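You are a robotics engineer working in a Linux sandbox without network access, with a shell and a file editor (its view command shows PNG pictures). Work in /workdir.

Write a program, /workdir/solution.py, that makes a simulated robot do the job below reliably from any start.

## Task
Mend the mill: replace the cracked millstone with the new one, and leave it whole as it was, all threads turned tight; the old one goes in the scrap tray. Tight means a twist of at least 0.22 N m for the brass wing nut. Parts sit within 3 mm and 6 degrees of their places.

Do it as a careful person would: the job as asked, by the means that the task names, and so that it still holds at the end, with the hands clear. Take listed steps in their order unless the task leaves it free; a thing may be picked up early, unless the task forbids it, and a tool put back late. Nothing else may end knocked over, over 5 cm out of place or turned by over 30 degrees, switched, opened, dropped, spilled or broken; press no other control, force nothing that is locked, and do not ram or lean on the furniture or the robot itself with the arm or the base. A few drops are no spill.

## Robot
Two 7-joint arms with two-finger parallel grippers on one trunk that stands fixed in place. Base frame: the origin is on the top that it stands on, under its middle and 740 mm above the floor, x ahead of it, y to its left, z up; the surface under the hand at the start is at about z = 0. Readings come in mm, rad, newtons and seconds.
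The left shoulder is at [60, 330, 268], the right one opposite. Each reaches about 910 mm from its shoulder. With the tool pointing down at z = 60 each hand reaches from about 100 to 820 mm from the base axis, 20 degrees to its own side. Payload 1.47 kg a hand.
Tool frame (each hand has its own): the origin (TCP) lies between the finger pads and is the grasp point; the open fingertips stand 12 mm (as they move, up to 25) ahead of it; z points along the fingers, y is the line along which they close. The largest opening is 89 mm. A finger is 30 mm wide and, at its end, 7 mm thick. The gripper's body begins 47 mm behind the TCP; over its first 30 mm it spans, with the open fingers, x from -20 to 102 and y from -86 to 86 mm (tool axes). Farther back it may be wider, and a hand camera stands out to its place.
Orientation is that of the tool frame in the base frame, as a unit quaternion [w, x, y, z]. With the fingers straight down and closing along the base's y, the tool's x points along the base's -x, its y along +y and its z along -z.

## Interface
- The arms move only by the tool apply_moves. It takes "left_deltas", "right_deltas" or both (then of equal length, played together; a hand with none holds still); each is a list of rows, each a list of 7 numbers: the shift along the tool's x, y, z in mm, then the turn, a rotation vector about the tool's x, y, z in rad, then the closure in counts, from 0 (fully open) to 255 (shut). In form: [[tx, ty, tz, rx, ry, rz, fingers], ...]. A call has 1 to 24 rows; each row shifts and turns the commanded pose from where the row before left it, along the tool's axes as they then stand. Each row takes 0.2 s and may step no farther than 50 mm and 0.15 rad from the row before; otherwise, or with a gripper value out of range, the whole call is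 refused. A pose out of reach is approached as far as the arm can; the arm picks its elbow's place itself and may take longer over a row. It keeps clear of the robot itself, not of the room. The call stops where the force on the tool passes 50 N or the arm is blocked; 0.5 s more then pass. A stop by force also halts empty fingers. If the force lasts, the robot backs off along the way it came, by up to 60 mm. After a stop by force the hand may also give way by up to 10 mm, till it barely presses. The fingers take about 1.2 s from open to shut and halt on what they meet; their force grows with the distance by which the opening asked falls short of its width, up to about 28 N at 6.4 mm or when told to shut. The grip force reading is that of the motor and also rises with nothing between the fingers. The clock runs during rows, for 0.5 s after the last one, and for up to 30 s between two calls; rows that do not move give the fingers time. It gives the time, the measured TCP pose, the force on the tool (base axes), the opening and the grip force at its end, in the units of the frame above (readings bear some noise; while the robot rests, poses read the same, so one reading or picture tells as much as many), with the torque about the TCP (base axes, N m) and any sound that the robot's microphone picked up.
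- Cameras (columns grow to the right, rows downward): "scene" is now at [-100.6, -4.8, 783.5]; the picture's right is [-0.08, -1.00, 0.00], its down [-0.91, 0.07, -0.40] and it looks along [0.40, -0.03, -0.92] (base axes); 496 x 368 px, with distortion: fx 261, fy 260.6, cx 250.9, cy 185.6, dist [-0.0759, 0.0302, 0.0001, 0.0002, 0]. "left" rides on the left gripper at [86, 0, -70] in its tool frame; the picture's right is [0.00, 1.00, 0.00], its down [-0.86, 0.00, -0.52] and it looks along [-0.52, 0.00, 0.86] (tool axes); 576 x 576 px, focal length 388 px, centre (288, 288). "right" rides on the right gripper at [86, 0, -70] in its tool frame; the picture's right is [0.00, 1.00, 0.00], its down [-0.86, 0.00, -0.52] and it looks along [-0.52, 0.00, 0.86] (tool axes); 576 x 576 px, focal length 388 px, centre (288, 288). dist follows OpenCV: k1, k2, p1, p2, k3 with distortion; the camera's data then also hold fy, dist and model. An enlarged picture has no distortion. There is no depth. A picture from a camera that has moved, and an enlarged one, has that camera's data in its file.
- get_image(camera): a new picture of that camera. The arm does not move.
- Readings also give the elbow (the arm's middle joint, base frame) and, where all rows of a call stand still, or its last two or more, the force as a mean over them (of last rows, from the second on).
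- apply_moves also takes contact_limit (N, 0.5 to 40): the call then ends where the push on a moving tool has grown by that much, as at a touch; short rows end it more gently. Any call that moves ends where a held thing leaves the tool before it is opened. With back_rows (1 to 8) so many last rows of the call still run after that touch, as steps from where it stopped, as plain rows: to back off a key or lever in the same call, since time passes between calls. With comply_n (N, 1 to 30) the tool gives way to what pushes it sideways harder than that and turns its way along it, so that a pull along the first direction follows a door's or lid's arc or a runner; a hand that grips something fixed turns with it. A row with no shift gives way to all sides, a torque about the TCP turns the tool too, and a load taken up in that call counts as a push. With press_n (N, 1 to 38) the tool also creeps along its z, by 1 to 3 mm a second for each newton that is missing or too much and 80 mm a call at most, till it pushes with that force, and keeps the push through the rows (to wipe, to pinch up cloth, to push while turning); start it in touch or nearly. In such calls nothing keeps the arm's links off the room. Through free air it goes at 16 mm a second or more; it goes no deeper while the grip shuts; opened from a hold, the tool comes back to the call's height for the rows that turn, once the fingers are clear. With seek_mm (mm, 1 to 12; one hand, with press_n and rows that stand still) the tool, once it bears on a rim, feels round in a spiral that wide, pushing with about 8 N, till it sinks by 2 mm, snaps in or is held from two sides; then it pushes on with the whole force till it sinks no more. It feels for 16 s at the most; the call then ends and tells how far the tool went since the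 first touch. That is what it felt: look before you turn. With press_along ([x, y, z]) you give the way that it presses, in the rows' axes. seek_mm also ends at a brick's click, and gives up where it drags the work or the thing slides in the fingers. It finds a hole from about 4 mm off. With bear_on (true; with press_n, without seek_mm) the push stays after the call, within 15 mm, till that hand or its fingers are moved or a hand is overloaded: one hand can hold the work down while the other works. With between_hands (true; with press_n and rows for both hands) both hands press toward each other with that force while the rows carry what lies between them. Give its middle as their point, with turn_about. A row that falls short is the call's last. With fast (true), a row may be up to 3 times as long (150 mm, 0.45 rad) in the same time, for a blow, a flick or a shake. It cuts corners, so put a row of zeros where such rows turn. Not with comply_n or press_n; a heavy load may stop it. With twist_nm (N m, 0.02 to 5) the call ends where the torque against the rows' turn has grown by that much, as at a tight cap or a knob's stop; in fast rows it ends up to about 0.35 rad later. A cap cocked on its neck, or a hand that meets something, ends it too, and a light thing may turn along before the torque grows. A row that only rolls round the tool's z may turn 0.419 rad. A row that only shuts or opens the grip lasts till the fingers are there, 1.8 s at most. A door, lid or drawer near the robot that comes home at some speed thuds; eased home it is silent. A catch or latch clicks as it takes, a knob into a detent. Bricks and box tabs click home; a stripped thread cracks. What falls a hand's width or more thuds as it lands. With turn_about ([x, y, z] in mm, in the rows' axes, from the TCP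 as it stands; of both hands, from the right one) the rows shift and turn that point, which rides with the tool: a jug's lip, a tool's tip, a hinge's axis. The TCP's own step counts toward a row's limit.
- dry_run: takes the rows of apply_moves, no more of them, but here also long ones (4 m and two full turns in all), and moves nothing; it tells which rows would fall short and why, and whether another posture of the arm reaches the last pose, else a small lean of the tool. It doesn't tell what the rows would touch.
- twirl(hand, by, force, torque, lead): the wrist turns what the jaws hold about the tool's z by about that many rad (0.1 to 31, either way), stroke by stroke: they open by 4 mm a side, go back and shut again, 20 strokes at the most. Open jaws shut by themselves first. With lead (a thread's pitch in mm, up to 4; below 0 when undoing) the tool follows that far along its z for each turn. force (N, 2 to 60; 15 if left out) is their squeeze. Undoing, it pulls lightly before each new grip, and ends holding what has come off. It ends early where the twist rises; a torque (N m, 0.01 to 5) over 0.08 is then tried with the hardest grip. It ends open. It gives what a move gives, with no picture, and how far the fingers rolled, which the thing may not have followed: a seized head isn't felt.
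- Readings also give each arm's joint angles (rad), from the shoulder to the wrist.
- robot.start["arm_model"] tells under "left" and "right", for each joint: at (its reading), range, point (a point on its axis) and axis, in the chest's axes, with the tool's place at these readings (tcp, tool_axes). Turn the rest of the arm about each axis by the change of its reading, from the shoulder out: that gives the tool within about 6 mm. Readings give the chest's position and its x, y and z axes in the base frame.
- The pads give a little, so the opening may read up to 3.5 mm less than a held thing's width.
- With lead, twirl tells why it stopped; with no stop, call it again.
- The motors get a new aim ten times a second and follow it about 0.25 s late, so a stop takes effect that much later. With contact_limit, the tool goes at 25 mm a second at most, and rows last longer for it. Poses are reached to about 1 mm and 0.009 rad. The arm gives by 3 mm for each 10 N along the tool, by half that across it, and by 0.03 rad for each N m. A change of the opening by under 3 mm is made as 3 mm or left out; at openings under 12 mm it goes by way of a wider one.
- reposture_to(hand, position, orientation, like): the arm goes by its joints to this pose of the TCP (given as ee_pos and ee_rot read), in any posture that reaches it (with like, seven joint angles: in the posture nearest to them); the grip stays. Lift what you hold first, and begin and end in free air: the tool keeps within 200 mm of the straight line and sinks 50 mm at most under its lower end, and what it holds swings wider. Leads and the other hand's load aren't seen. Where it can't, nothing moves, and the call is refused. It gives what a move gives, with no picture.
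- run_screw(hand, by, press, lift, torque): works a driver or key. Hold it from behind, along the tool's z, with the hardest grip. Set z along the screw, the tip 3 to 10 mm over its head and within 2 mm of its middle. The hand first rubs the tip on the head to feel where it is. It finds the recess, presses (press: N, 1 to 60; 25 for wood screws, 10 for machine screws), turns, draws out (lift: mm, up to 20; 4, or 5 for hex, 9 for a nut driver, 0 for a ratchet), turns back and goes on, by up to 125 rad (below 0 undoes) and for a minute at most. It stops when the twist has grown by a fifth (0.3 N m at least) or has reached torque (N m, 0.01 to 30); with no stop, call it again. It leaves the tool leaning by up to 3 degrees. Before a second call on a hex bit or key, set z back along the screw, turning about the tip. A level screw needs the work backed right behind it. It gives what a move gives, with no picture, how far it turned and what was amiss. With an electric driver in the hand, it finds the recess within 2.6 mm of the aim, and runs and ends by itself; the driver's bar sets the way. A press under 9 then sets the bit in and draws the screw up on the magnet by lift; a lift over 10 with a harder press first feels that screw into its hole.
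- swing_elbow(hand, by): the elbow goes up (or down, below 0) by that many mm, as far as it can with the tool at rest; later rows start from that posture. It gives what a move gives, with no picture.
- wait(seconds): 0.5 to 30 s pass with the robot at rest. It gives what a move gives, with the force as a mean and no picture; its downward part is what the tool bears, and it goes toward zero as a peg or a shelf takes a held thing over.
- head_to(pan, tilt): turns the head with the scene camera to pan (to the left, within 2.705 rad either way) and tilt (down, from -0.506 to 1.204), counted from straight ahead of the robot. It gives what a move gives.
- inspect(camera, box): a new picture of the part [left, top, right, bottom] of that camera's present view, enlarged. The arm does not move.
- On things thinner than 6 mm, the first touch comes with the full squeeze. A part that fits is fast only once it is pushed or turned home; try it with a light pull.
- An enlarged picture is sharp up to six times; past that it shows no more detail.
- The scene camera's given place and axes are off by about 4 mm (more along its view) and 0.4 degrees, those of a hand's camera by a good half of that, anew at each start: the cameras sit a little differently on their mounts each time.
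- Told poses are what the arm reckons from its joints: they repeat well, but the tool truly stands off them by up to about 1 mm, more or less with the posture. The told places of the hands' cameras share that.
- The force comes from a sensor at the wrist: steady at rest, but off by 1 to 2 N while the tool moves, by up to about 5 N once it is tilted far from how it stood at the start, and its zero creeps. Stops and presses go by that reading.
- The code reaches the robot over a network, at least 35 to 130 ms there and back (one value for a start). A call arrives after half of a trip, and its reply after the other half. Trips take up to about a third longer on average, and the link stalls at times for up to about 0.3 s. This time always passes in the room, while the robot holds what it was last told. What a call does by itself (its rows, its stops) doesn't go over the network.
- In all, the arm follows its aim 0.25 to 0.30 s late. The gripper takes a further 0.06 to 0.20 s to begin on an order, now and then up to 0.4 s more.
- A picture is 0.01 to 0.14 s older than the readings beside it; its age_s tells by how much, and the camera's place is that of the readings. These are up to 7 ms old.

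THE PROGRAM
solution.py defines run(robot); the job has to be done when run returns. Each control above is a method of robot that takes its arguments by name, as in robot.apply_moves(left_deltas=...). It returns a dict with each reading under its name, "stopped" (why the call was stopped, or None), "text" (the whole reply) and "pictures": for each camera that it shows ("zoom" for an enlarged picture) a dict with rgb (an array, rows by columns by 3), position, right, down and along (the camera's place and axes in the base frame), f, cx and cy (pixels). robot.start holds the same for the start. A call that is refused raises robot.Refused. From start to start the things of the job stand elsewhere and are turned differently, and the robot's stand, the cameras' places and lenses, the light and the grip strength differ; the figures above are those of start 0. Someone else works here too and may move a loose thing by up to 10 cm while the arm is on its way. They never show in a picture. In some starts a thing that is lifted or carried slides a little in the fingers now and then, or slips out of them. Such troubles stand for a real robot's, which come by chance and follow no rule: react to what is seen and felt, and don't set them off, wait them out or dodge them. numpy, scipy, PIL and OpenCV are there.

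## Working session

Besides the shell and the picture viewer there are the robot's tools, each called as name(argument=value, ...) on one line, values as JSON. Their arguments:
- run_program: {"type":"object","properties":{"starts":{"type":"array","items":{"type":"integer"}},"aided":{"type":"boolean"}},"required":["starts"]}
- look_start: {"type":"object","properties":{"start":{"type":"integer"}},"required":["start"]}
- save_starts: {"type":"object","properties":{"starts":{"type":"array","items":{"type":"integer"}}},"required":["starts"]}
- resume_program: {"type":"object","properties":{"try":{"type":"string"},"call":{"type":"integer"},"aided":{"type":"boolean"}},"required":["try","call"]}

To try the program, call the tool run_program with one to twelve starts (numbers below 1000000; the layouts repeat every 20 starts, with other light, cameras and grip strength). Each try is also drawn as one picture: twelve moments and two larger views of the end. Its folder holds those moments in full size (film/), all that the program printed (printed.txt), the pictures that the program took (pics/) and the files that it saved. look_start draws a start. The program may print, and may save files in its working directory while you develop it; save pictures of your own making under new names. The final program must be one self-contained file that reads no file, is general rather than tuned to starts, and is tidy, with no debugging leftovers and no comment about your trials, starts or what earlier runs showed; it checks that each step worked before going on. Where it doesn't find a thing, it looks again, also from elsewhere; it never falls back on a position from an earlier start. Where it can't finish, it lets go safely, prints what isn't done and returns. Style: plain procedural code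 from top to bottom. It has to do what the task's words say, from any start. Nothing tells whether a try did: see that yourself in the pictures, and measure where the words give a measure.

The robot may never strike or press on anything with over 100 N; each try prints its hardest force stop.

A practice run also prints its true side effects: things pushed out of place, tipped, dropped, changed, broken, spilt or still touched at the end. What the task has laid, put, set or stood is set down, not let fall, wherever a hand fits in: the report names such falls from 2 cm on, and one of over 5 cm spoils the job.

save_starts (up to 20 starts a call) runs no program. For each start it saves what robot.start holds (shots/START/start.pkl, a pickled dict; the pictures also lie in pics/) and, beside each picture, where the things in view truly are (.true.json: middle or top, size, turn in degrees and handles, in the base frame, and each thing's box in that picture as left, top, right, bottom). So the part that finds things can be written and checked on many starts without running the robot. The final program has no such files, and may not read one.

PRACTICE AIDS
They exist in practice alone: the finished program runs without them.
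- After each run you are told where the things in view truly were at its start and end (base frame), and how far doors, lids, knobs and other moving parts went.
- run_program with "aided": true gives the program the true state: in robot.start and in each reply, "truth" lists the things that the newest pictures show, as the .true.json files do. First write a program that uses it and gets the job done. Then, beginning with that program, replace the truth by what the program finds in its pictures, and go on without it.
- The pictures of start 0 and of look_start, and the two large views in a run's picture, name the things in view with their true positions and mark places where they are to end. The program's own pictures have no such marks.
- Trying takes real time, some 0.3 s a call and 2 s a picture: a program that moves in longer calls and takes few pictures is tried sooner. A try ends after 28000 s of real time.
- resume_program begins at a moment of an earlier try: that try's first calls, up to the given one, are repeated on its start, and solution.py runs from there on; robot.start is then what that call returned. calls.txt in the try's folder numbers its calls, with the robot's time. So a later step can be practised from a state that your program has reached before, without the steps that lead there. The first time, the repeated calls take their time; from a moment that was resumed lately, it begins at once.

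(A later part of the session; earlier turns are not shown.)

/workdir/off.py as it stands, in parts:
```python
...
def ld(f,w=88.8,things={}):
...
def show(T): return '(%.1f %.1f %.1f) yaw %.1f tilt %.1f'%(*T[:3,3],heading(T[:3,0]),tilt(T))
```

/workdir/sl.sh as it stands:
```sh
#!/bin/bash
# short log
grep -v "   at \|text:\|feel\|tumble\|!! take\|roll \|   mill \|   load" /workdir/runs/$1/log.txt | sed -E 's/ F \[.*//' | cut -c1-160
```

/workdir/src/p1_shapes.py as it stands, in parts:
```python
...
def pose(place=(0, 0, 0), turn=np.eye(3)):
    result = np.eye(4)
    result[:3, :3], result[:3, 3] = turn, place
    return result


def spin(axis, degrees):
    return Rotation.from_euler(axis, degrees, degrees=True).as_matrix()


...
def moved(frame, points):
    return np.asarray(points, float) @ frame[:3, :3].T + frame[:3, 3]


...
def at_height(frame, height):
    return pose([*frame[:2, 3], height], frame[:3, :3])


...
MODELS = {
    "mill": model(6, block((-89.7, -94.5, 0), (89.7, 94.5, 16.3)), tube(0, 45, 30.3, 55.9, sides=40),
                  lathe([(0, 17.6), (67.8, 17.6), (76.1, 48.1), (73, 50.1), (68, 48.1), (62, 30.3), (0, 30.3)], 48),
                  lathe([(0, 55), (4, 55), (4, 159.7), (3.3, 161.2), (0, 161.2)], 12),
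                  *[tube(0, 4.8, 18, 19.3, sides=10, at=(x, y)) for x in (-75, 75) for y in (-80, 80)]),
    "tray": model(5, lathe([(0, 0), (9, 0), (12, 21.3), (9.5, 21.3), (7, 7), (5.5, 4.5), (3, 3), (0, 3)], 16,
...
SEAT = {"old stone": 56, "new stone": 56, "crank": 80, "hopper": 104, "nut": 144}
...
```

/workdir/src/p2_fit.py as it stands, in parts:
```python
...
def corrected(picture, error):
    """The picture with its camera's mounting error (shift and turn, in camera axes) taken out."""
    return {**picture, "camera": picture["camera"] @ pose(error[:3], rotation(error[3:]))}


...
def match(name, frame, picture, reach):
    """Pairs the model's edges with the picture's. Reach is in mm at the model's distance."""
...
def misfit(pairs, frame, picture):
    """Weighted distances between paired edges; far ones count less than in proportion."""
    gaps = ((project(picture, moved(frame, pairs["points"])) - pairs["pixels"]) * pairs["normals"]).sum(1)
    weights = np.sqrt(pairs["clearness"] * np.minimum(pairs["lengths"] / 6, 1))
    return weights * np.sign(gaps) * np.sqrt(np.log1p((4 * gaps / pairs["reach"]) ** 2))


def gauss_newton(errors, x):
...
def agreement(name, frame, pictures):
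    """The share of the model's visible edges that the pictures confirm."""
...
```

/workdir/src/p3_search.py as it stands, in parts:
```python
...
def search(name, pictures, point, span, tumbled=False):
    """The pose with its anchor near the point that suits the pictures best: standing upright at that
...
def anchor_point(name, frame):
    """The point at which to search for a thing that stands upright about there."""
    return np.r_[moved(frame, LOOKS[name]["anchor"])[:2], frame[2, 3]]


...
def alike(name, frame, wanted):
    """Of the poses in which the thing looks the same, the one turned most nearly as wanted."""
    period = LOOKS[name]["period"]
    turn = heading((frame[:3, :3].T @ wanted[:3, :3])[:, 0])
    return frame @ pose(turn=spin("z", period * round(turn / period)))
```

```bash
cd /workdir && ./sl.sh 032_start14 | head -220
```

```text
    1 #3    conv mill 1 (321.5 13.1 0.0) yaw -0.1 tilt 0.0 a 0.56 k 0.43 True 
   17 #12    conv new stone 1 (266.5 13.8 0.0) yaw -0.6 tilt 0.0 a 0.21 k 0.44 False err [124.5 100.8  -0. ] true yaw 64 tilt 0
   17 #13    conv new stone 1 (133.0 -84.9 0.0) yaw 4.3 tilt 0.0 a 0.72 k 0.98 True err [-9.   2.1  0. ] true yaw 64 tilt 0
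   17 #14    conv tray 1 (291.2 224.0 0.0) yaw -0.1 tilt 0.0 a 0.54 k 0.92 True err [-8.8  4.   0. ] true yaw 0 tilt 0
   39 #31    !! calibrate Mishap the views of the mill do not agree tool (321.4 13.0 269.8) yaw -0.6 wr -133 w 88.8
   43 #33 RECOVER
   76 #57 CAL left [-0.1  3.8 -0.3] [ 0. -0.  0.] (328.6 9.4 0.0) yaw -0.3 tilt 0.0 ['0.62', '0.59', '0.56', '0.62']
   76 #57    conv crank 4 (328.9 9.3 80.0) yaw -0.4 tilt 0.0 a 0.52 k 0.40 True err [-1.2 -1.   0. ] true yaw 0 tilt 0
   76 #57    conv nut 4 (328.5 9.2 144.0) yaw 0.1 tilt 0.0 a 0.57 k 0.39 True err [-1.5 -0.8  0.5] true yaw 0 tilt 0
   76 #58    best [328.5   9.2 171. ] yaw -270 wrist_at -40 lean 0 tilt 180 (16.7, 40)
   86 #61    conv nut 1 (328.7 9.4 143.6) yaw 0.2 tilt 0.1 a 0.58 k 0.34 True err [-1.3 -0.6  0.1] true yaw 0 tilt 0
   89 #64    conv nut 1 (328.7 9.6 143.4) yaw 0.4 tilt 0.3 a 0.73 k 0.49 True err [-1.3 -0.4 -0.1] true yaw 0 tilt 0
   92 #66    closed nut tool (329.4 8.8 170.4) yaw -269.7 wr -43 w 16.8
  100 #71    closed nut tool (328.5 8.7 170.5) yaw 58.0 wr -74 w 16.0
  110 #76    closed nut tool (328.7 9.3 172.5) yaw 57.2 wr -75 w 16.0
  119 #81    closed nut tool (329.0 9.5 171.9) yaw 57.5 wr -74 w 16.0
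  128 #86    closed nut tool (328.4 9.0 173.1) yaw 56.7 wr -76 w 16.0
  137 #91    closed nut tool (328.3 8.6 173.5) yaw 57.2 wr -75 w 16.0
  146 #96    closed nut tool (328.3 9.0 174.2) yaw 56.9 wr -75 w 16.0
  155 #101    closed nut tool (328.9 9.2 174.9) yaw 57.2 wr -75 w 16.0
  164 #106    closed nut tool (329.0 9.7 175.2) yaw 56.6 wr -76 w 16.0
  173 #111    closed nut tool (329.0 9.5 175.8) yaw 57.7 wr -75 w 16.0
  183 #116    closed nut tool (328.9 9.4 176.6) yaw 57.5 wr -75 w 16.0
  193 #122    closed nut tool (328.8 9.2 177.5) yaw 57.4 wr -75 w 16.0
  203 #128    closed nut tool (328.4 8.6 178.0) yaw 57.2 wr -75 w 16.0
  208 #131 TAKEN nut left
  208 #132    best [491.2 161.   26.8] yaw -128 wrist_at 73 lean 0 tilt 180 
  217 #134    conv nut 1 (488.8 157.7 44.3) yaw 120.4 tilt 1.5 a 0.68 k 0.88 True err [-1.9 -2.3 -0.2] true yaw 122 tilt 0
  224 #139    conv nut 1 (489.9 159.3 0.0) yaw 120.9 tilt 0.0 a 0.58 k 0.74 True err [-1.1 -1.7 -0.5] true yaw 121 tilt 0
  224 #139 LETGO nut
  224 #140    best [328.6   9.4 145. ] yaw -234 wrist_at -4 lean 0 tilt 180 (54, 78)
  229 #142    conv hopper 1 (329.0 9.1 104.5) yaw 0.4 tilt 0.3 a 0.68 k 0.98 True err [-1.  -1.   0.5] true yaw 0 tilt 0
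  233 #145    conv hopper 1 (328.9 8.9 104.6) yaw 0.6 tilt 0.2 a 0.76 k 0.92 True err [-1.1 -1.2  0.6] true yaw 0 tilt 0
  236 #147    closed hopper tool (329.4 8.7 145.8) yaw -234.1 wr -6 w 53.2
  238 #148 TAKEN hopper left
  238 #149    best [450.5 259.9  41.2] yaw -234 wrist_at -44 lean 0 tilt 180 
  247 #151    conv hopper 1 (449.5 260.2 44.2) yaw 0.3 tilt 0.4 a 0.67 k 0.92 True err [-1.5 -1.   0.2] true yaw 0 tilt 1
  254 #156    conv hopper 1 (449.9 260.1 0.0) yaw -0.1 tilt 0.0 a 0.68 k 0.98 True err [-1.1 -1.9 -0. ] true yaw 0 tilt 0
  254 #156 LETGO hopper
  254 #157    best [328.9   9.3 120. ] yaw -240 wrist_at -10 lean 0 tilt 180 (28, 50)
  259 #159    conv old stone 1 (328.6 9.5 56.4) yaw 0.2 tilt 0.4 a 0.66 k 0.77 True err [-1.3 -0.6  0.4] true yaw 0 tilt 0
  262 #162    conv old stone 1 (328.7 9.0 56.4) yaw -0.7 tilt 0.3 a 0.73 k 0.82 True err [-1.1 -1.   0.4] true yaw 0 tilt 0
  265 #164    closed old stone tool (328.8 9.5 120.3) yaw -240.9 wr -11 w 28.0
  265 #165       STOP stopped in row 6 (left hand): the held thing left the tool; the commanded pose is now the measured one
  267 #165    !! follow Mishap the old stone slipped out of the fingers tool (329.5 9.5 162.3) yaw -240.8 wr -13 w 8.1
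  270 #167 RECOVER
  285 #179 EXAMINE crank [349.9 111.3  18. ] False None 
  326 #188 EXAMINE crank [340.9  -5.7  18. ] False None 
  375 #201 EXAMINE crank [313.9  79.8  18. ] False None 
  417 #210 EXAMINE crank [313.9 -64.2  18. ] False None 
  471 #225 EXAMINE crank [358.9 -46.2  18. ] False None 
  519 #237 EXAMINE crank [268.9  -5.7  18. ] False None 
  560 #246 EXAMINE crank [264.4 -50.7  18. ] False None 
  606 #258 EXAMINE crank [282.4  48.3  18. ] False None 
  658 #273 EXAMINE crank [358.9  30.3  18. ] False None 
  711 #288 EXAMINE crank [273.4 160.8  18. ] False None 
  751 #297 EXAMINE crank [295.9 115.8  18. ] False None 
  790 #303    unwound? tool (380.5 408.6 481.6) yaw -166.3 wr 23 w 57.7
  790 #303 RECOVER
  808 #316 EXAMINE crank [349.9 111.3  18. ] True (335.1 -33.0 24.8) yaw -88.4 tilt 90.5 err [-23.5 -45.  -85.7] true yaw -2 tilt 0
  857 #329 EXAMINE old stone [340.7  17.   47.4] True (328.7 9.5 56.4) yaw -0.6 tilt 0.0 err [-1.3 -0.5  0.4] true yaw -2 tilt 0
  857 #330    best [328.7   9.5 120.4] yaw -181 wrist_at 49 lean 0 tilt 180 (28, 50)
  863 #332    conv old stone 1 (328.7 9.9 56.5) yaw -0.0 tilt 0.4 a 0.57 k 0.79 True err [-1.1 -0.1  0.5] true yaw -2 tilt 0
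  866 #335    conv old stone 1 (329.1 9.4 56.1) yaw -1.3 tilt 0.1 a 0.64 k 0.84 True err [-0.9 -0.7  0.1] true yaw -2 tilt 0
  869 #337    closed old stone tool (329.2 9.5 120.3) yaw -181.3 wr 49 w 28.0
  872 #338 TAKEN old stone left
  872 #339    best [291.3 224.2  68.2] yaw -180 wrist_at 25 lean -0 tilt 180 
  877 #341    conv old stone 1 (291.3 222.2 43.6) yaw -0.7 tilt 0.3 a 0.68 k 0.91 True err [-0.8 -0.6  0.6] true yaw 0 tilt 0
  877 #341    conv tray 1 (302.9 219.1 0.0) yaw -0.1 tilt 0.0 a 0.54 k 0.49 True err [ 2.9 -0.9  0. ] true yaw 0 tilt 0
  884 #346    conv old stone 1 (303.6 219.2 4.0) yaw -0.4 tilt 0.0 a 0.55 k 0.79 True err [-0.4 -0.8  0. ] true yaw 0 tilt 0
  884 #346 LETGO old stone
  884 #347    best [133.  -84.9  57. ] yaw -236 wrist_at 24 lean 0 tilt 180 (28, 56)
  890 #349    conv new stone 1 (141.0 -87.7 0.0) yaw 3.8 tilt 0.0 a 0.72 k 0.89 True err [-1.  -0.7  0. ] true yaw 64 tilt 0
  894 #352    conv new stone 1 (140.6 -87.7 0.0) yaw 4.8 tilt 0.0 a 0.63 k 0.89 True err [-1.4 -0.7 -0. ] true yaw 64 tilt 0
  897 #354    closed new stone tool (140.4 -87.8 57.8) yaw -235.0 wr 17 w 28.0
  898 #355 TAKEN new stone left
  898 #356    best [328.3   9.3 143.8] yaw -240 wrist_at -10 lean -0 tilt 180 
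  903 #358    conv new stone 1 (328.2 7.8 172.7) yaw -1.0 tilt 0.2 a 0.61 k 0.93 True err [-0.8 -1.2 -0.3] true yaw 60 tilt 0
  916 #366    conv new stone 1 (328.8 8.7 56.7) yaw -0.7 tilt 0.1 a 0.65 k 0.85 True err [-1.2 -1.3  0.7] true yaw 60 tilt 0
  916 #366 LETGO new stone
  921 #368    unwound? tool (339.8 329.5 419.7) yaw -180.1 wr -9 w 55.7
  921 #368    best NONE
  921 #369    best [ 308.6 -120.3   31.2] yaw 4 wrist_at -115 lean -24 tilt 153 (22, 44)
  930 #372    conv crank 1 (333.2 -32.8 24.8) yaw -87.5 tilt 90.5 a 0.08 k 0.00 False err [  -0.2 -254.3  -33.7] true yaw 0 tilt 0
  947 #384 EXAMINE crank [306.6 217.5  18. ] True (303.3 219.2 28.0) yaw -0.5 tilt 0.0 err [-1.7 -0.1 -0. ] true yaw 0 tilt 0
  947 #385    best [303.3 219.2  54.5] yaw -240 wrist_at -36 lean 0 tilt 180 (42, 62)
  976 #387    conv crank 1 (303.6 219.2 28.0) yaw -0.3 tilt 0.0 a 0.59 k 0.69 True err [-1.5 -0.1 -0. ] true yaw 0 tilt 0
  980 #390    conv crank 1 (303.4 218.5 28.0) yaw -0.4 tilt 0.0 a 0.63 k 0.38 True err [-1.6 -0.8 -0. ] true yaw 0 tilt 0
  984 #392    closed crank tool (303.8 218.6 54.9) yaw -240.3 wr -56 w 42.0
  985 #393 TAKEN crank left
  985 #394    best [329.1   9.2 136.9] yaw -240 wrist_at -10 lean -0 tilt 180 
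  990 #396    conv crank 1 (328.3 9.1 174.2) yaw -0.7 tilt 0.3 a 0.65 k 0.50 True err [-1.9 -1.1  0.2] true yaw -1 tilt 0
 1000 #404    conv crank 1 (328.3 8.9 80.3) yaw -0.2 tilt 1.4 a 0.60 k 0.57 True err [-1.3 -0.8  0.2] true yaw 0 tilt 0
 1000 #404 LETGO crank
 1000 #405    best [449.9 260.1  41. ] yaw -198 wrist_at -8 lean 0 tilt 180 (54, 78)
 1005 #407    conv hopper 1 (449.9 260.3 0.0) yaw 1.0 tilt 0.0 a 0.66 k 0.92 True err [-1.1 -1.7 -0. ] true yaw 0 tilt 0
 1009 #410    conv hopper 1 (449.8 260.0 0.0) yaw -0.5 tilt 0.0 a 0.73 k 0.89 True err [-1.2 -2.   0. ] true yaw 0 tilt 0
 1012 #412    closed hopper tool (450.1 260.3 41.0) yaw -197.9 wr 5 w 53.2
 1014 #413 TAKEN hopper left
 1014 #414    best [328.8   9.6 175. ] yaw -199 wrist_at 31 lean 0 tilt 180 
 1014 #415       STOP stopped in row 4 (left hand): the held thing left the tool; the commanded pose is now the measured one
 1015 #415    !! follow Mishap the hopper slipped out of the fingers tool (429.1 216.3 85.6) yaw -197.8 wr -4 w 0.0
 1019 #417 RECOVER
 1035 #429 EXAMINE hopper [448.9 259.8  17.5] True (448.6 255.2 -0.1) yaw 0.8 tilt 0.0 err [-1.4 -0.8 -0.1] true yaw 8 tilt 0
 1035 #430    best [448.6 255.2  40.9] yaw -197 wrist_at -6 lean 0 tilt 180 (54, 78)
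 1043 #432    conv hopper 1 (448.8 255.1 -0.1) yaw 1.7 tilt 0.0 a 0.66 k 0.92 True err [-1.2 -0.9 -0.1] true yaw 8 tilt 0
 1047 #435    conv hopper 1 (448.4 255.0 -0.1) yaw -0.1 tilt 0.0 a 0.74 k 0.87 True err [-1.6 -1.  -0.1] true yaw 8 tilt 0
 1051 #437    closed hopper tool (448.1 255.0 40.9) yaw -197.1 wr 2 w 54.9
 1052 #438 TAKEN hopper left
 1052 #439    best [328.2   9.3 175. ] yaw -198 wrist_at 32 lean -0 tilt 180 
 1052 #440       STOP stopped in row 5 (left hand): the held thing left the tool; the commanded pose is now the measured one
 1054 #440    !! follow Mishap the hopper slipped out of the fingers tool (422.6 202.7 85.7) yaw -197.2 wr -1 w 16.0
 1057 #442 RECOVER
 1072 #454 EXAMINE hopper [460.8 242.9  17.5] True (460.3 237.7 0.2) yaw 0.9 tilt 0.0 err [-0.7 -1.3  0.2] true yaw 86 tilt 0
 1072 #455    best [460.3 237.7  41.2] yaw -197 wrist_at -4 lean 0 tilt 180 (54, 78)
 1081 #457    conv hopper 1 (460.6 237.7 0.2) yaw 1.7 tilt 0.0 a 0.67 k 0.92 True err [-0.4 -1.3  0.2] true yaw 86 tilt 0
 1085 #460    conv hopper 1 (460.7 237.2 0.2) yaw -0.7 tilt 0.0 a 0.78 k 0.85 True err [-0.3 -1.8  0.2] true yaw 86 tilt 0
 1088 #462    closed hopper tool (460.7 237.5 40.8) yaw -197.9 wr 3 w 55.7
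 1088 #463       STOP stopped in row 5 (left hand): the held thing left the tool; the commanded pose is now the measured one
 1089 #463    !! follow Mishap the hopper slipped out of the fingers tool (461.0 237.6 71.4) yaw -197.8 wr -2 w 40.0
 1093 #465 RECOVER
 1108 #477 EXAMINE hopper [454.5 218.5  17.5] True (455.8 216.4 0.1) yaw -0.1 tilt 0.0 err [-1.2 -1.6  0.1] true yaw 97 tilt 0
 1108 #478    best [455.8 216.4  41.1] yaw -198 wrist_at -2 lean 0 tilt 180 (54, 78)
 1117 #480    conv hopper 1 (456.0 216.4 0.1) yaw 0.3 tilt 0.0 a 0.66 k 0.93 True err [-1.  -1.6  0.1] true yaw 97 tilt 0
 1121 #483    conv hopper 1 (455.7 216.3 0.1) yaw -0.2 tilt 0.0 a 0.75 k 0.89 True err [-1.3 -1.7  0.1] true yaw 97 tilt 0
 1124 #485    closed hopper tool (455.6 216.7 41.1) yaw -197.4 wr 6 w 55.7
 1125 #486 TAKEN hopper left
 1125 #487    best [328.3   9.7 175. ] yaw -198 wrist_at 32 lean -0 tilt 180 
 1130 #489    conv hopper 1 (329.3 7.7 173.3) yaw 0.7 tilt 0.5 a 0.71 k 0.89 True err [-0.7 -1.2  0.3] true yaw 102 tilt 0
 1141 #497    conv hopper 1 (329.1 9.0 104.7) yaw 0.1 tilt 0.3 a 0.70 k 0.98 True err [-1.  -1.   0.7] true yaw 103 tilt 0
 1141 #497 LETGO hopper
 1141 #498    best [489.9 159.3  27. ] yaw -149 wrist_at 53 lean 0 tilt 180 (16.7, 40)
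 1146 #500    conv nut 1 (489.9 159.3 0.0) yaw 121.2 tilt 0.0 a 0.58 k 0.72 True err [-1.1 -1.7 -0.5] true yaw 121 tilt 0
 1150 #503    conv nut 1 (489.6 159.1 0.0) yaw 121.9 tilt 0.0 a 0.67 k 0.85 True err [-1.4 -1.9 -0.5] true yaw 121 tilt 0
 1153 #505    closed nut tool (489.5 159.2 27.5) yaw -148.0 wr 69 w 16.8
 1154 #506 TAKEN nut left
 1154 #507    best [328.9   9.5 201.5] yaw -270 wrist_at -40 lean 0 tilt 180 
 1159 #509    conv nut 1 (327.7 8.8 173.1) yaw -0.1 tilt 0.8 a 0.68 k 0.82 True err [-1.1 -0.3 -1.4] true yaw 0 tilt 0
 1164 #514       STOP stopped in row 2 (left hand): it sank and bears again, or is held from two sides; the commanded pose is now the measured one
 1171 #518    conv nut 1 (328.5 9.6 150.6) yaw -0.3 tilt 0.1 a 0.60 k 0.59 True err [-1.5 -0.4 -0.9] true yaw -1 tilt 0
 1171 #518 LETGO nut
 1171 #519    best [328.5   9.5 177.6] yaw 90 wrist_at -40 lean -0 tilt 180 (16.7, 40)
 1173 #521    conv nut 1 (329.0 9.6 150.3) yaw -1.8 tilt 0.4 a 0.60 k 0.49 True err [-1.  -0.4 -1.2] true yaw -1 tilt 0
 1176 #524    conv nut 1 (328.8 9.3 151.6) yaw -0.8 tilt 0.6 a 0.74 k 0.72 True err [-1.1 -0.7  0.1] true yaw -1 tilt 0
 1179 #526    closed nut tool (329.3 9.5 179.1) yaw 89.4 wr -47 w 16.8
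 1187 #531    closed nut tool (328.5 9.1 178.5) yaw -138.8 wr 77 w 16.8
 1197 #536    closed nut tool (328.1 8.6 177.9) yaw -130.8 wr 88 w 16.8
 1208 #541    closed nut tool (328.4 9.1 176.9) yaw -133.6 wr 87 w 16.8
 1218 #546    closed nut tool (329.1 9.6 176.8) yaw -136.0 wr 87 w 16.8
 1228 #551    closed nut tool (328.0 8.8 176.2) yaw -137.9 wr 85 w 16.8
 1238 #556    closed nut tool (328.3 8.8 174.6) yaw -138.2 wr 86 w 16.8
 1249 #561    closed nut tool (328.5 9.3 173.6) yaw -138.8 wr 86 w 16.8
 1259 #566    closed nut tool (329.0 9.5 173.8) yaw -139.9 wr 85 w 16.8
 1268 #571    closed nut tool (328.4 8.9 173.9) yaw -139.7 wr 86 w 16.8
 1278 #576    closed nut tool (328.5 9.3 172.6) yaw -140.4 wr 85 w 16.0
 1288 #581    closed nut tool (328.8 9.5 172.5) yaw -139.8 wr 86 w 16.0
 1299 #586    closed nut tool (328.8 9.5 171.6) yaw -141.0 wr 85 w 16.0
 1299 #587       STOP stopped in row 12 (left hand): the torque grew by the amount asked; the commanded pose is now the measured one
 1313 #598    conv nut 1 (328.2 8.9 143.9) yaw -29.4 tilt 0.3 a 0.54 k 0.39 True err [-1.9 -1.1  0.4] true yaw -29 tilt 0
 1320 #604    conv crank 2 (328.1 8.8 79.6) yaw -0.2 tilt 0.6 a 0.50 k 0.41 True err [-0.7 -0.4 -0.4] true yaw 0 tilt 0
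 1320 #604    conv hopper 2 (328.7 9.5 104.0) yaw 0.6 tilt 0.5 a 0.64 k 0.61 True err [-1.4 -0.6 -0. ] true yaw 103 tilt 0
 1320 #604    conv nut 2 (328.5 9.2 143.2) yaw -28.8 tilt 0.3 a 0.59 k 0.44 True err [-1.5 -0.8 -0.3] true yaw -29 tilt 0
 1320 #604    conv new stone 2 (326.9 8.9 55.5) yaw -0.5 tilt 3.1 a 0.58 k 0.62 True err [-1.8 -0.9 -0.5] true yaw 60 tilt 0
 1324 #607    conv tray 1 (298.8 219.6 0.0) yaw -0.2 tilt 0.0 a 0.48 k 0.84 True err [-1.2 -0.4 -0. ] true yaw 0 tilt 0
 1324 #607    conv old stone 1 (303.0 219.6 4.0) yaw -0.2 tilt 0.0 a 0.62 k 0.98 True err [-1.  -0.4  0. ] true yaw 0 tilt 0
```

View /workdir/runs/032_start14/film.png

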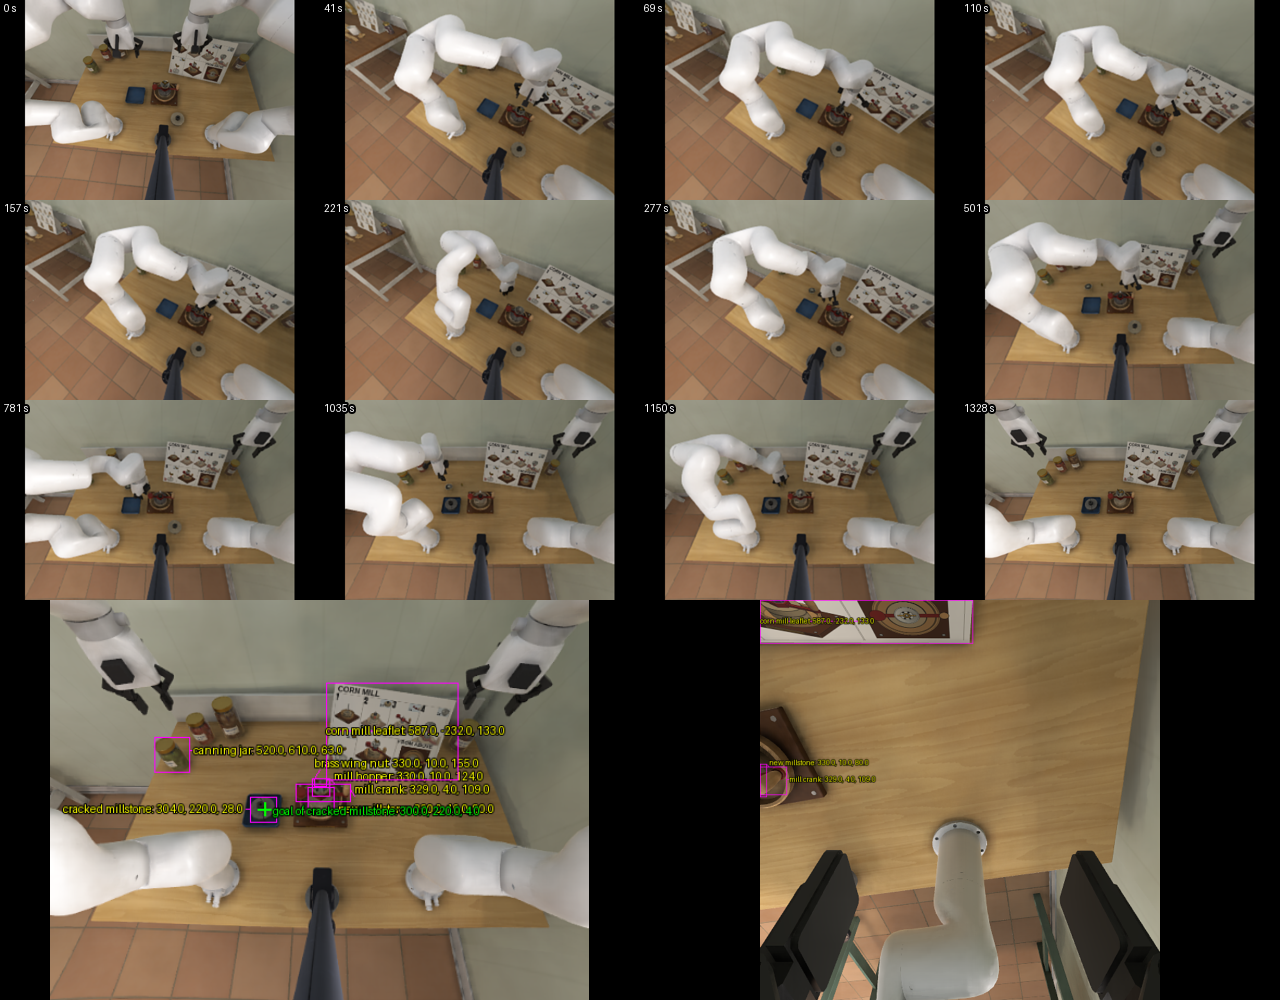

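```bash
cd /workdir; grep -n "tumble" runs/032_start14/log.txt | head -12; sed -n 1,40p runs/032_start14/log.txt | cut -c1-200; ls runs/032_start14/pics | head -40; cat off.py | head -50
```

```text
104:  285 #179    tumble crank 3 [333.3  76.7  95. ] (328.9 8.9 79.5) yaw -2.4 tilt 1.0 b 0.58 err [-1.1 -1.8 -0.6] true yaw -2 tilt 0
105:  285 #179    tumble crank 3 [328.8  31.7  90. ] (305.2 -8.8 130.6) yaw -149.1 tilt 122.0 b 0.27 err [ -3.  -29.3   9.1] true yaw -2 tilt 0
106:  285 #179    tumble crank 3 [288.3   9.2   5. ] (317.3 -26.5 65.1) yaw 158.7 tilt 133.8 b 0.27 err [-31.7 -45.4 -61.7] true yaw -2 tilt 0
111:  326 #188    tumble crank 3 [333.3  76.7  95. ] (329.2 9.3 80.0) yaw -2.4 tilt 1.1 b 0.51 err [-1.5 -1.   0. ] true yaw -2 tilt 0
112:  326 #188    tumble crank 3 [324.3  13.7  45. ] (331.5 83.7 90.0) yaw 2.2 tilt 158.8 b 0.21 err [ -8.7  86.3 -45.5] true yaw -2 tilt 0
113:  326 #188    tumble crank 3 [328.8 -44.8  90. ] (328.7 11.7 80.1) yaw 177.3 tilt 13.6 b 0.27 err [ 5.8 12.1 -0.7] true yaw -2 tilt 0
119:  375 #201    tumble crank 3 [333.3  76.7  90. ] (329.0 9.0 79.6) yaw -2.3 tilt 0.7 b 0.57 err [-1.  -1.5 -0.4] true yaw -2 tilt 0
120:  375 #201    tumble crank 3 [333.3  -4.3  45. ] (358.3 -41.3 36.8) yaw -52.5 tilt 83.3 b 0.16 err [  2.4 -60.3 -70.5] true yaw -2 tilt 0
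121:  375 #201    tumble crank 3 [382.8 103.7  15. ] (303.5 74.9 14.7) yaw -32.2 tilt 69.4 b 0.16 err [-17.4  43.4 -85. ] true yaw -2 tilt 0
126:  417 #210    tumble crank 3 [333.3  27.2  50. ] (359.2 60.0 31.5) yaw -154.1 tilt 78.3 b 0.18 err [  7.9  74.9 -73.3] true yaw -2 tilt 0
127:  417 #210    tumble crank 3 [328.8 -35.8  90. ] (355.6 20.2 61.9) yaw -122.2 tilt 86.2 b 0.27 err [  1.5  32.2 -48.1] true yaw -2 tilt 0
128:  417 #210    tumble crank 3 [342.3  99.2  80. ] (332.0 12.1 77.6) yaw -0.7 tilt 8.5 b 0.30 err [-1.5 -0.7 -3.2] true yaw -2 tilt 0
    1 #3    conv mill 1 (321.5 13.1 0.0) yaw -0.1 tilt 0.0 a 0.56 k 0.43 True 
    9 #6    at [-0.4 -0.2  0.4] tool (379.6 -387.1 420.4) yaw -190.0 wr -3 w 88.8 F [-0.2, 0.2, 0.1] Tz 0.00 j [-0.  -0.5 -0.1  1.9 -0.   1.7]
   16 #9    at [-0.5  0.1  0.2] tool (379.5 413.2 420.2) yaw -165.6 wr 5 w 88.8 F [0.2, 0.0, 0.0] Tz 0.00 j [-0.  -0.4 -0.2  1.9 -0.1  1.7]
   17 #12    conv new stone 1 (266.5 13.8 0.0) yaw -0.6 tilt 0.0 a 0.21 k 0.44 False err [124.5 100.8  -0. ] true yaw 64 tilt 0
   17 #13    conv new stone 1 (133.0 -84.9 0.0) yaw 4.3 tilt 0.0 a 0.72 k 0.98 True err [-9.   2.1  0. ] true yaw 64 tilt 0
   17 #14    conv tray 1 (291.2 224.0 0.0) yaw -0.1 tilt 0.0 a 0.54 k 0.92 True err [-8.8  4.   0. ] true yaw 0 tilt 0
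   27 #21    at [ 2.2  0.4 -1.1] tool (323.7 13.5 228.9) yaw -100.6 wr 119 w 88.8 F [0.0, -0.1, 0.1] Tz 0.00 j [-0.  -0.3  0.8  2.2  0.2  1.1]
   31 #24    at [-0.   0.5  0.1] tool (321.5 63.6 290.1) yaw -180.3 wr 36 w 88.8 F [-0.1, -0.1, 0.1] Tz 0.00 j [ 0.2 -0.4  0.5  2.2  0.2  1.3]
   35 #27    at [-0.6 -0.5 -0.4] tool (320.9 12.6 214.6) yaw 84.6 wr -48 w 88.8 F [0.1, -0.1, 0.2] Tz 0.00 j [ 0.5 -0.2  0.4  2.3  0.1  1.1]
   39 #30    at [-0.1 -0.1 -0.2] tool (321.4 13.0 269.8) yaw -0.6 wr -133 w 88.8 F [0.0, -0.1, 0.0] Tz 0.00 j [ 0.7 -0.2  0.2  2.2  0.   1.2]
   39 #31    !! calibrate Mishap the views of the mill do not agree tool (321.4 13.0 269.8) yaw -0.6 wr -133 w 88.8 F [0.0, -0.1, 0.0] Tz 0.00 j [ 0.7 -0.2  0.2  2.2  0.   1.2]
   43 #33 RECOVER
   45 #35    at [ 0.5  0.3 -0.4] tool (380.5 -390.3 419.6) yaw -190.9 wr -4 w 88.8 F [-0.1, 0.1, 0.2] Tz 0.00 j [-0.  -0.5 -0.1  1.9 -0.1  1.7]
   52 #38    at [ 0.2 -0.8  1.4] tool (380.2 408.6 421.4) yaw -166.3 wr -1 w 88.8 F [0.1, -0.1, -0.2] Tz 0.00 j [-0.3 -0.4  0.   1.9  0.   1.7]
   64 #47    at [ 1.5  0.4 -0.6] tool (330.2 9.8 269.4) yaw 0.1 wr -132 w 88.8 F [0.2, 0.2, -0.1] Tz 0.00 j [ 0.6 -0.2  0.2  2.1  0.   1.2]
   69 #50    at [-0.4 -0.6  0.3] tool (328.3 8.8 215.3) yaw 84.9 wr -48 w 88.8 F [0.2, 0.0, 0.0] Tz 0.01 j [ 0.5 -0.2  0.3  2.2  0.1  1.1]
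   73 #53    at [-0.3  0.3 -0.6] tool (328.4 59.7 289.4) yaw -180.3 wr 37 w 88.8 F [-0.1, 0.0, -0.1] Tz 0.00 j [ 0.3 -0.4  0.4  2.2  0.2  1.3]
   76 #56    at [-0.1 -0.2  0.8] tool (328.6 9.2 230.8) yaw -99.8 wr 122 w 88.8 F [-0.1, 0.1, 0.1] Tz 0.00 j [ 0.1 -0.2  0.7  2.2  0.2  1.1]
   76 #57 CAL left [-0.1  3.8 -0.3] [ 0. -0.  0.] (328.6 9.4 0.0) yaw -0.3 tilt 0.0 ['0.62', '0.59', '0.56', '0.62']
   76 #57    conv crank 4 (328.9 9.3 80.0) yaw -0.4 tilt 0.0 a 0.52 k 0.40 True err [-1.2 -1.   0. ] true yaw 0 tilt 0
   76 #57    conv nut 4 (328.5 9.2 144.0) yaw 0.1 tilt 0.0 a 0.57 k 0.39 True err [-1.5 -0.8  0.5] true yaw 0 tilt 0
   76 #58    best [328.5   9.2 171. ] yaw -270 wrist_at -40 lean 0 tilt 180 (16.7, 40)
   86 #60    at [ 0.3 -0.1 -0.5] tool (328.8 9.1 245.5) yaw -269.7 wr -44 w 40.0 F [-0.1, 0.1, -0.1] Tz 0.00 j [ 0.4 -0.2  0.4  2.2  0.1  1.1]
   86 #61    conv nut 1 (328.7 9.4 143.6) yaw 0.2 tilt 0.1 a 0.58 k 0.34 True err [-1.3 -0.6  0.1] true yaw 0 tilt 0
   87 #62    at [0.1 0.4 0.3] tool (328.9 9.7 215.9) yaw -269.7 wr -43 w 40.0 F [-0.1, 0.0, 0.0] Tz 0.00 j [ 0.4 -0.2  0.4  2.2  0.1  1.1]
   89 #63    feel [328.7   9.4 170.6] 7  tool (328.8 9.9 170.4) yaw -269.7 wr -42 w 40.0 F [0.1, -0.3, 0.1] Tz 0.00 j [ 0.4 -0.1  0.4  2.3  0.1  0.9]
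   89 #64    conv nut 1 (328.7 9.6 143.4) yaw 0.4 tilt 0.3 a 0.73 k 0.49 True err [-1.3 -0.4 -0.1] true yaw 0 tilt 0
   90 #65    feel [328.8   9.6 170.4] 7  tool (329.3 8.9 170.4) yaw -269.7 wr -43 w 40.0 F [0.0, 0.0, -0.2] Tz 0.00 j [ 0.4 -0.1  0.4  2.3  0.1  0.9]
   92 #66    closed nut tool (329.4 8.8 170.4) yaw -269.7 wr -43 w 16.8 F [0.7, -0.5, -0.2] Tz 0.01 j [ 0.4 -0.1  0.4  2.3  0.1  0.9]
   99 #70    at [-0.5 -0.6 -0.4] tool (328.1 8.8 170.5) yaw 58.0 wr -74 w 52.1 F [0.1, 0.0, -0.2] Tz 0.00 j [ 0.5 -0.1  0.4  2.3  0.1  0.9]
  100 #71    closed nut tool (328.5 8.7 170.5) yaw 58.0 wr -74 w 16.0 F [1.8, -0.9, -0.2] Tz -0.02 j [ 0.5 -0.1  0.4  2.3  0.1  0.9]
  108 #75    at [ 0.   0.3 -0.2] tool (328.6 9.7 171.4) yaw 57.2 wr -75 w 52.1 F [-0.1, 0.0, -0.1] Tz 0.00 j [ 0.5 -0.1  0.4  2.3  0.1  0.9]
  110 #76    closed nut tool (328.7 9.3 172.5) yaw 57.2 wr -75 w 16.0 F [-0.3, 1.2, 2.2] Tz 0.00 j [ 0.5 -0.1  0.4  2.3  0.1  0.9]
  118 #80    at [ 0.1  0.3 -0.4] tool (328.7 9.7 171.8) yaw 57.5 wr -74 w 52.1 F [0.1, 0.0, -0.5] Tz -0.01 j [ 0.5 -0.1  0.4  2.3  0.   0.9]
  119 #81    closed nut tool (329.0 9.5 171.9) yaw 57.5 wr -74 w 16.0 F [1.4, -0.9, -0.5] Tz -0.01 j [ 0.5 -0.1  0.4  2.3  0.   0.9]
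  126 #85    at [ 0.1 -0.3 -0.2] tool (328.7 9.1 172.6) yaw 56.7 wr -75 w 52.1 F [0.1, 0.0, -0.2] Tz 0.00 j [ 0.5 -0.1  0.4  2.3  0.   0.9]
  128 #86    closed nut tool (328.4 9.0 173.1) yaw 56.7 wr -76 w 16.0 F [1.5, -1.9, -0.2] Tz -0.02 j [ 0.5 -0.1  0.4  2.3  0.1  0.9]
  135 #90    at [-0.3 -0.8  0.2] tool (328.3 8.6 173.6) yaw 57.2 wr -75 w 52.1 F [0.1, 0.0, -0.1] Tz 0.00 j [ 0.5 -0.1  0.4  2.3  0.   0.9]
  137 #91    closed nut tool (328.3 8.6 173.5) yaw 57.2 wr -75 w 16.0 F [0.4, -0.5, -0.2] Tz -0.01 j [ 0.5 -0.1  0.4  2.3  0.   0.9]
  144 #95    at [-0.2 -0.4  0.1] tool (328.4 9.0 174.2) yaw 56.8 wr -75 w 52.1 F [0.0, 0.1, -0.4] Tz 0.01 j [ 0.5 -0.1  0.4  2.3  0.   0.9]
000_left.json
000_left.png
000_right.json
000_right.png
000_scene.json
000_scene.png
002_zoom.json
002_zoom.png
003_zoom.json
003_zoom.png
013_zoom.json
013_zoom.png
014_zoom.json
014_zoom.png
015_zoom.json
015_zoom.png
016_zoom.json
016_zoom.png
018_zoom.json
018_zoom.png
021_zoom.json
021_zoom.png
026_left.json
026_left.png
029_left.json
029_left.png
033_left.json
033_left.png
036_left.json
036_left.png
047_zoom.json
047_zoom.png
049_zoom.json
049_zoom.png
052_zoom.json
052_zoom.png
057_left.json
057_left.png
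061_left.json
061_left.png
"""offline harness"""
import glob,json,pickle,time
from PIL import Image
for _f in sorted(glob.glob('/workdir/src/p[1-3]*.py')): exec(compile(open(_f).read(),_f,'exec'))
np.set_printoptions(precision=2,suppress=True,linewidth=200)
CAM=pose([86,0,-70],np.array([[0,1,0],[-0.8572,0,-0.515],[-0.515,0,0.8572]]).T)
def ld(f,w=88.8,things={}):
    f=f[:-4] if f.endswith('.png') else f
    j=json.load(open(f+'.json'));rgb=np.array(Image.open(f+'.png').convert('RGB'))
    if 'dist' in j:
        K=np.array([[j['f'],0,j['cx']-.5],[0,j['fy'],j['cy']-.5],[0,0,1]]);N=K.copy();N[1,1]=j['f'];rgb=cv2.undistort(rgb,K,np.array(j['dist']),None,N);w=None
    p=prepared({**j,'rgb':rgb},{n:moved(T,MODELS[n]['faces']) for n,T in things.items()});p['rgb']=rgb
    p['cover']['hand']=np.zeros((0,3,3))
    if w is not None: p['tool']=p['camera']@inv(CAM);p['cover']['hand']=moved(p['tool'],np.concatenate([block(*b) for b in hand_blocks(w)]))
    p['clear']=~silhouette(p,p['cover']['hand'])
    return p
def draw(p,items,k=1.5,crop=None):
    im=cv2.resize(p['rgb'],None,fx=k,fy=k,interpolation=cv2.INTER_CUBIC)
    p={**p,'cover':{**p['cover'],**{m:moved(U,MODELS[m]['faces']) for m,U in items.items()}}}
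    for n,T in items.items():
        pts,runs=outline(n,T,p)
        for u,v in project(p,moved(T,pts))*k-0.5: cv2.circle(im,(int(round(u*16)),int(round(v*16))),12,(0,255,0),-1,cv2.LINE_AA,4)
    if crop is not None:
        c,r=crop;u,v=project(p,np.array(c,float))*k;r=int(r);im=cv2.getRectSubPix(im,(2*r,2*r),(int(u)+.5,int(v)+.5))
    return im
def save(ims,f='m.png',cols=None):
    cols=cols or len(ims);h=max(i.shape[0] for i in ims);w=max(i.shape[1] for i in ims)
    W=np.zeros((h*((len(ims)+cols-1)//cols),w*cols,3),np.uint8)
    for k,i in enumerate(ims): W[(k//cols)*h:(k//cols)*h+i.shape[0],(k%cols)*w:(k%cols)*w+i.shape[1]]=i
    Image.fromarray(W).save(f)
def show(T): return '(%.1f %.1f %.1f) yaw %.1f tilt %.1f'%(*T[:3,3],heading(T[:3,0]),tilt(T))
```

```bash
cd /workdir && cat > t21.py <<'EOF'
from off import *
import sys
def cal(files,mill,reaches,verbose=True):
    world={'mill':mill}
    for n in ('old stone','crank','hopper'): world[n]=at_height(mill,SEAT[n])
    P=[ld(f,88.8,world) for f in files]
    def mv(T):
        c=T@inv(world['mill'])
        for n in world: world[n]=c@world[n]
    mv(alike('mill',search('mill',P,anchor_point('mill',mill),24),mill))
    if verbose: print('search',show(world['mill']))
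    names=['mill','old stone','hopper'];spread=np.array([2,2,4,.004,.004,.004])
    def errors(x):
        change = world["mill"] @ pose([x[6], x[7], 0], spin("z", x[8])) @ inv(world["mill"])
        return np.concatenate([x[:6], x[6:] / 10] + [misfit(pairs, change @ world[name], corrected(picture, x[:6] * spread)) for pairs, name, picture in paired if pairs])
    x=np.zeros(9)
    for reach in reaches:
        for p in P: p['cover'].update({n:moved(T,MODELS[n]['faces']) for n,T in world.items()})
        paired=[(match(n,world[n],corrected(p,x[:6]*spread),reach),n,p) for n in names for p in P]
        x=gauss_newton(errors,x);mv(world['mill']@pose([x[6],x[7],0],spin('z',x[8])));x[6:]=0
        if verbose: print(reach,x[:6]*spread*[1,1,1,57.3,57.3,57.3],show(world['mill']),'%.2f'%agreement('mill',world['mill'],[corrected(p,x[:6]*spread) for p in P]))
    return x[:6]*spread,world['mill'],agreement('mill',world['mill'],[corrected(p,x[:6]*spread) for p in P])
if __name__=='__main__':
    F=['runs/032_start14/pics/%03d_left'%k for k in (26,29,33,36)]
    for R in ((7,5,4,3,2,1.5,1.2),(10,8,7,6,5,4,3,2,1.5,1.2),(12,10,8,7,6,5,5,4,3,2,1.5,1.2)):
        t=time.time();cal(F,pose([321.5,13.1,0],spin('z',-0.1)),R);print(time.time()-t)
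EOF
timeout 300 python t21.py
```

```text
search (326.1 9.4 0.0) yaw 89.9 tilt 0.0
7 [ 0.03  2.45  0.32  0.27  0.05 -0.28] (326.9 9.2 0.0) yaw 90.2 tilt 0.0 0.21
5 [ 0.4   3.9   0.88  0.46 -0.01 -0.38] (327.5 9.1 0.0) yaw 90.1 tilt 0.0 0.21
4 [ 0.24  4.57  1.34  0.51  0.06 -0.63] (328.1 9.2 0.0) yaw 90.0 tilt 0.0 0.24
3 [ 0.21  4.81  1.21  0.45 -0.02 -0.28] (328.5 9.4 0.0) yaw 89.3 tilt 0.0 0.29
2 [ 0.5   4.48  0.54  0.28 -0.16  0.09] (328.6 9.4 0.0) yaw 88.6 tilt 0.0 0.35
1.5 [ 0.48  4.27  0.29  0.2  -0.16  0.14] (328.6 9.4 0.0) yaw 88.4 tilt 0.0 0.36
1.2 [ 0.38  4.18  0.22  0.17 -0.13  0.12] (328.7 9.4 0.0) yaw 88.3 tilt 0.0 0.36
2.084218740463257
search (326.1 9.4 0.0) yaw 89.9 tilt 0.0
10 [-0.25  2.22  0.89  0.13  0.09 -0.19] (327.3 9.2 0.0) yaw 89.8 tilt 0.0 0.21
8 [-0.01  3.46  1.77  0.22  0.03 -0.21] (328.1 9.3 0.0) yaw 88.5 tilt 0.0 0.26
7 [-0.14  3.49  1.41  0.09  0.03 -0.09] (328.5 9.4 0.0) yaw 86.6 tilt 0.0 0.35
6 [-0.02  3.59  0.96  0.06 -0.01 -0.02] (328.6 9.4 0.0) yaw 86.1 tilt 0.0 0.38
5 [ 0.16  3.74  0.6   0.07 -0.06  0.03] (328.6 9.4 0.0) yaw 86.0 tilt 0.0 0.40
4 [ 0.22  3.81  0.35  0.08 -0.08  0.04] (328.6 9.4 0.0) yaw 86.0 tilt 0.0 0.41
3 [ 0.15  3.83  0.21  0.07 -0.05  0.01] (328.7 9.4 0.0) yaw 86.0 tilt 0.0 0.41
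2 [ 0.17  3.83  0.12  0.07 -0.06  0.03] (328.7 9.4 0.0) yaw 86.1 tilt 0.0 0.41
1.5 [ 0.18  3.86  0.1   0.07 -0.07  0.04] (328.7 9.4 0.0) yaw 86.1 tilt 0.0 0.41
1.2 [ 0.18  3.86  0.1   0.08 -0.07  0.05] (328.7 9.4 0.0) yaw 86.1 tilt 0.0 0.41
2.3007290363311768
search (326.1 9.4 0.0) yaw 89.9 tilt 0.0
12 [-0.41  1.82  1.39 -0.01  0.14 -0.17] (327.4 9.3 0.0) yaw 89.9 tilt 0.0 0.21
10 [-0.4   2.75  2.2  -0.02  0.11 -0.13] (328.1 9.4 0.0) yaw 88.9 tilt 0.0 0.24
8 [-0.34  2.96  2.02 -0.06  0.09 -0.07] (328.4 9.5 0.0) yaw 86.8 tilt 0.0 0.27
7 [-0.17  3.36  1.5   0.01  0.03 -0.01] (328.5 9.5 0.0) yaw 86.2 tilt 0.0 0.32
6 [-0.01  3.59  0.99  0.05 -0.02  0.04] (328.6 9.4 0.0) yaw 86.0 tilt 0.0 0.38
5 [ 0.16  3.74  0.61  0.07 -0.06  0.04] (328.6 9.4 0.0) yaw 86.0 tilt 0.0 0.40
5 [ 0.21  3.77  0.51  0.07 -0.07  0.03] (328.7 9.4 0.0) yaw 86.0 tilt 0.0 0.40
4 [ 0.21  3.82  0.33  0.07 -0.07  0.03] (328.6 9.4 0.0) yaw 86.0 tilt 0.0 0.41
3 [ 0.15  3.83  0.21  0.07 -0.06  0.02] (328.7 9.4 0.0) yaw 86.0 tilt 0.0 0.41
2 [ 0.17  3.82  0.12  0.07 -0.06  0.03] (328.7 9.4 0.0) yaw 86.1 tilt 0.0 0.41
1.5 [ 0.18  3.85  0.1   0.07 -0.07  0.04] (328.7 9.4 0.0) yaw 86.1 tilt 0.0 0.41
1.2 [ 0.19  3.87  0.1   0.08 -0.07  0.05] (328.7 9.4 0.0) yaw 86.1 tilt 0.0 0.41
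2.52488112449646
```

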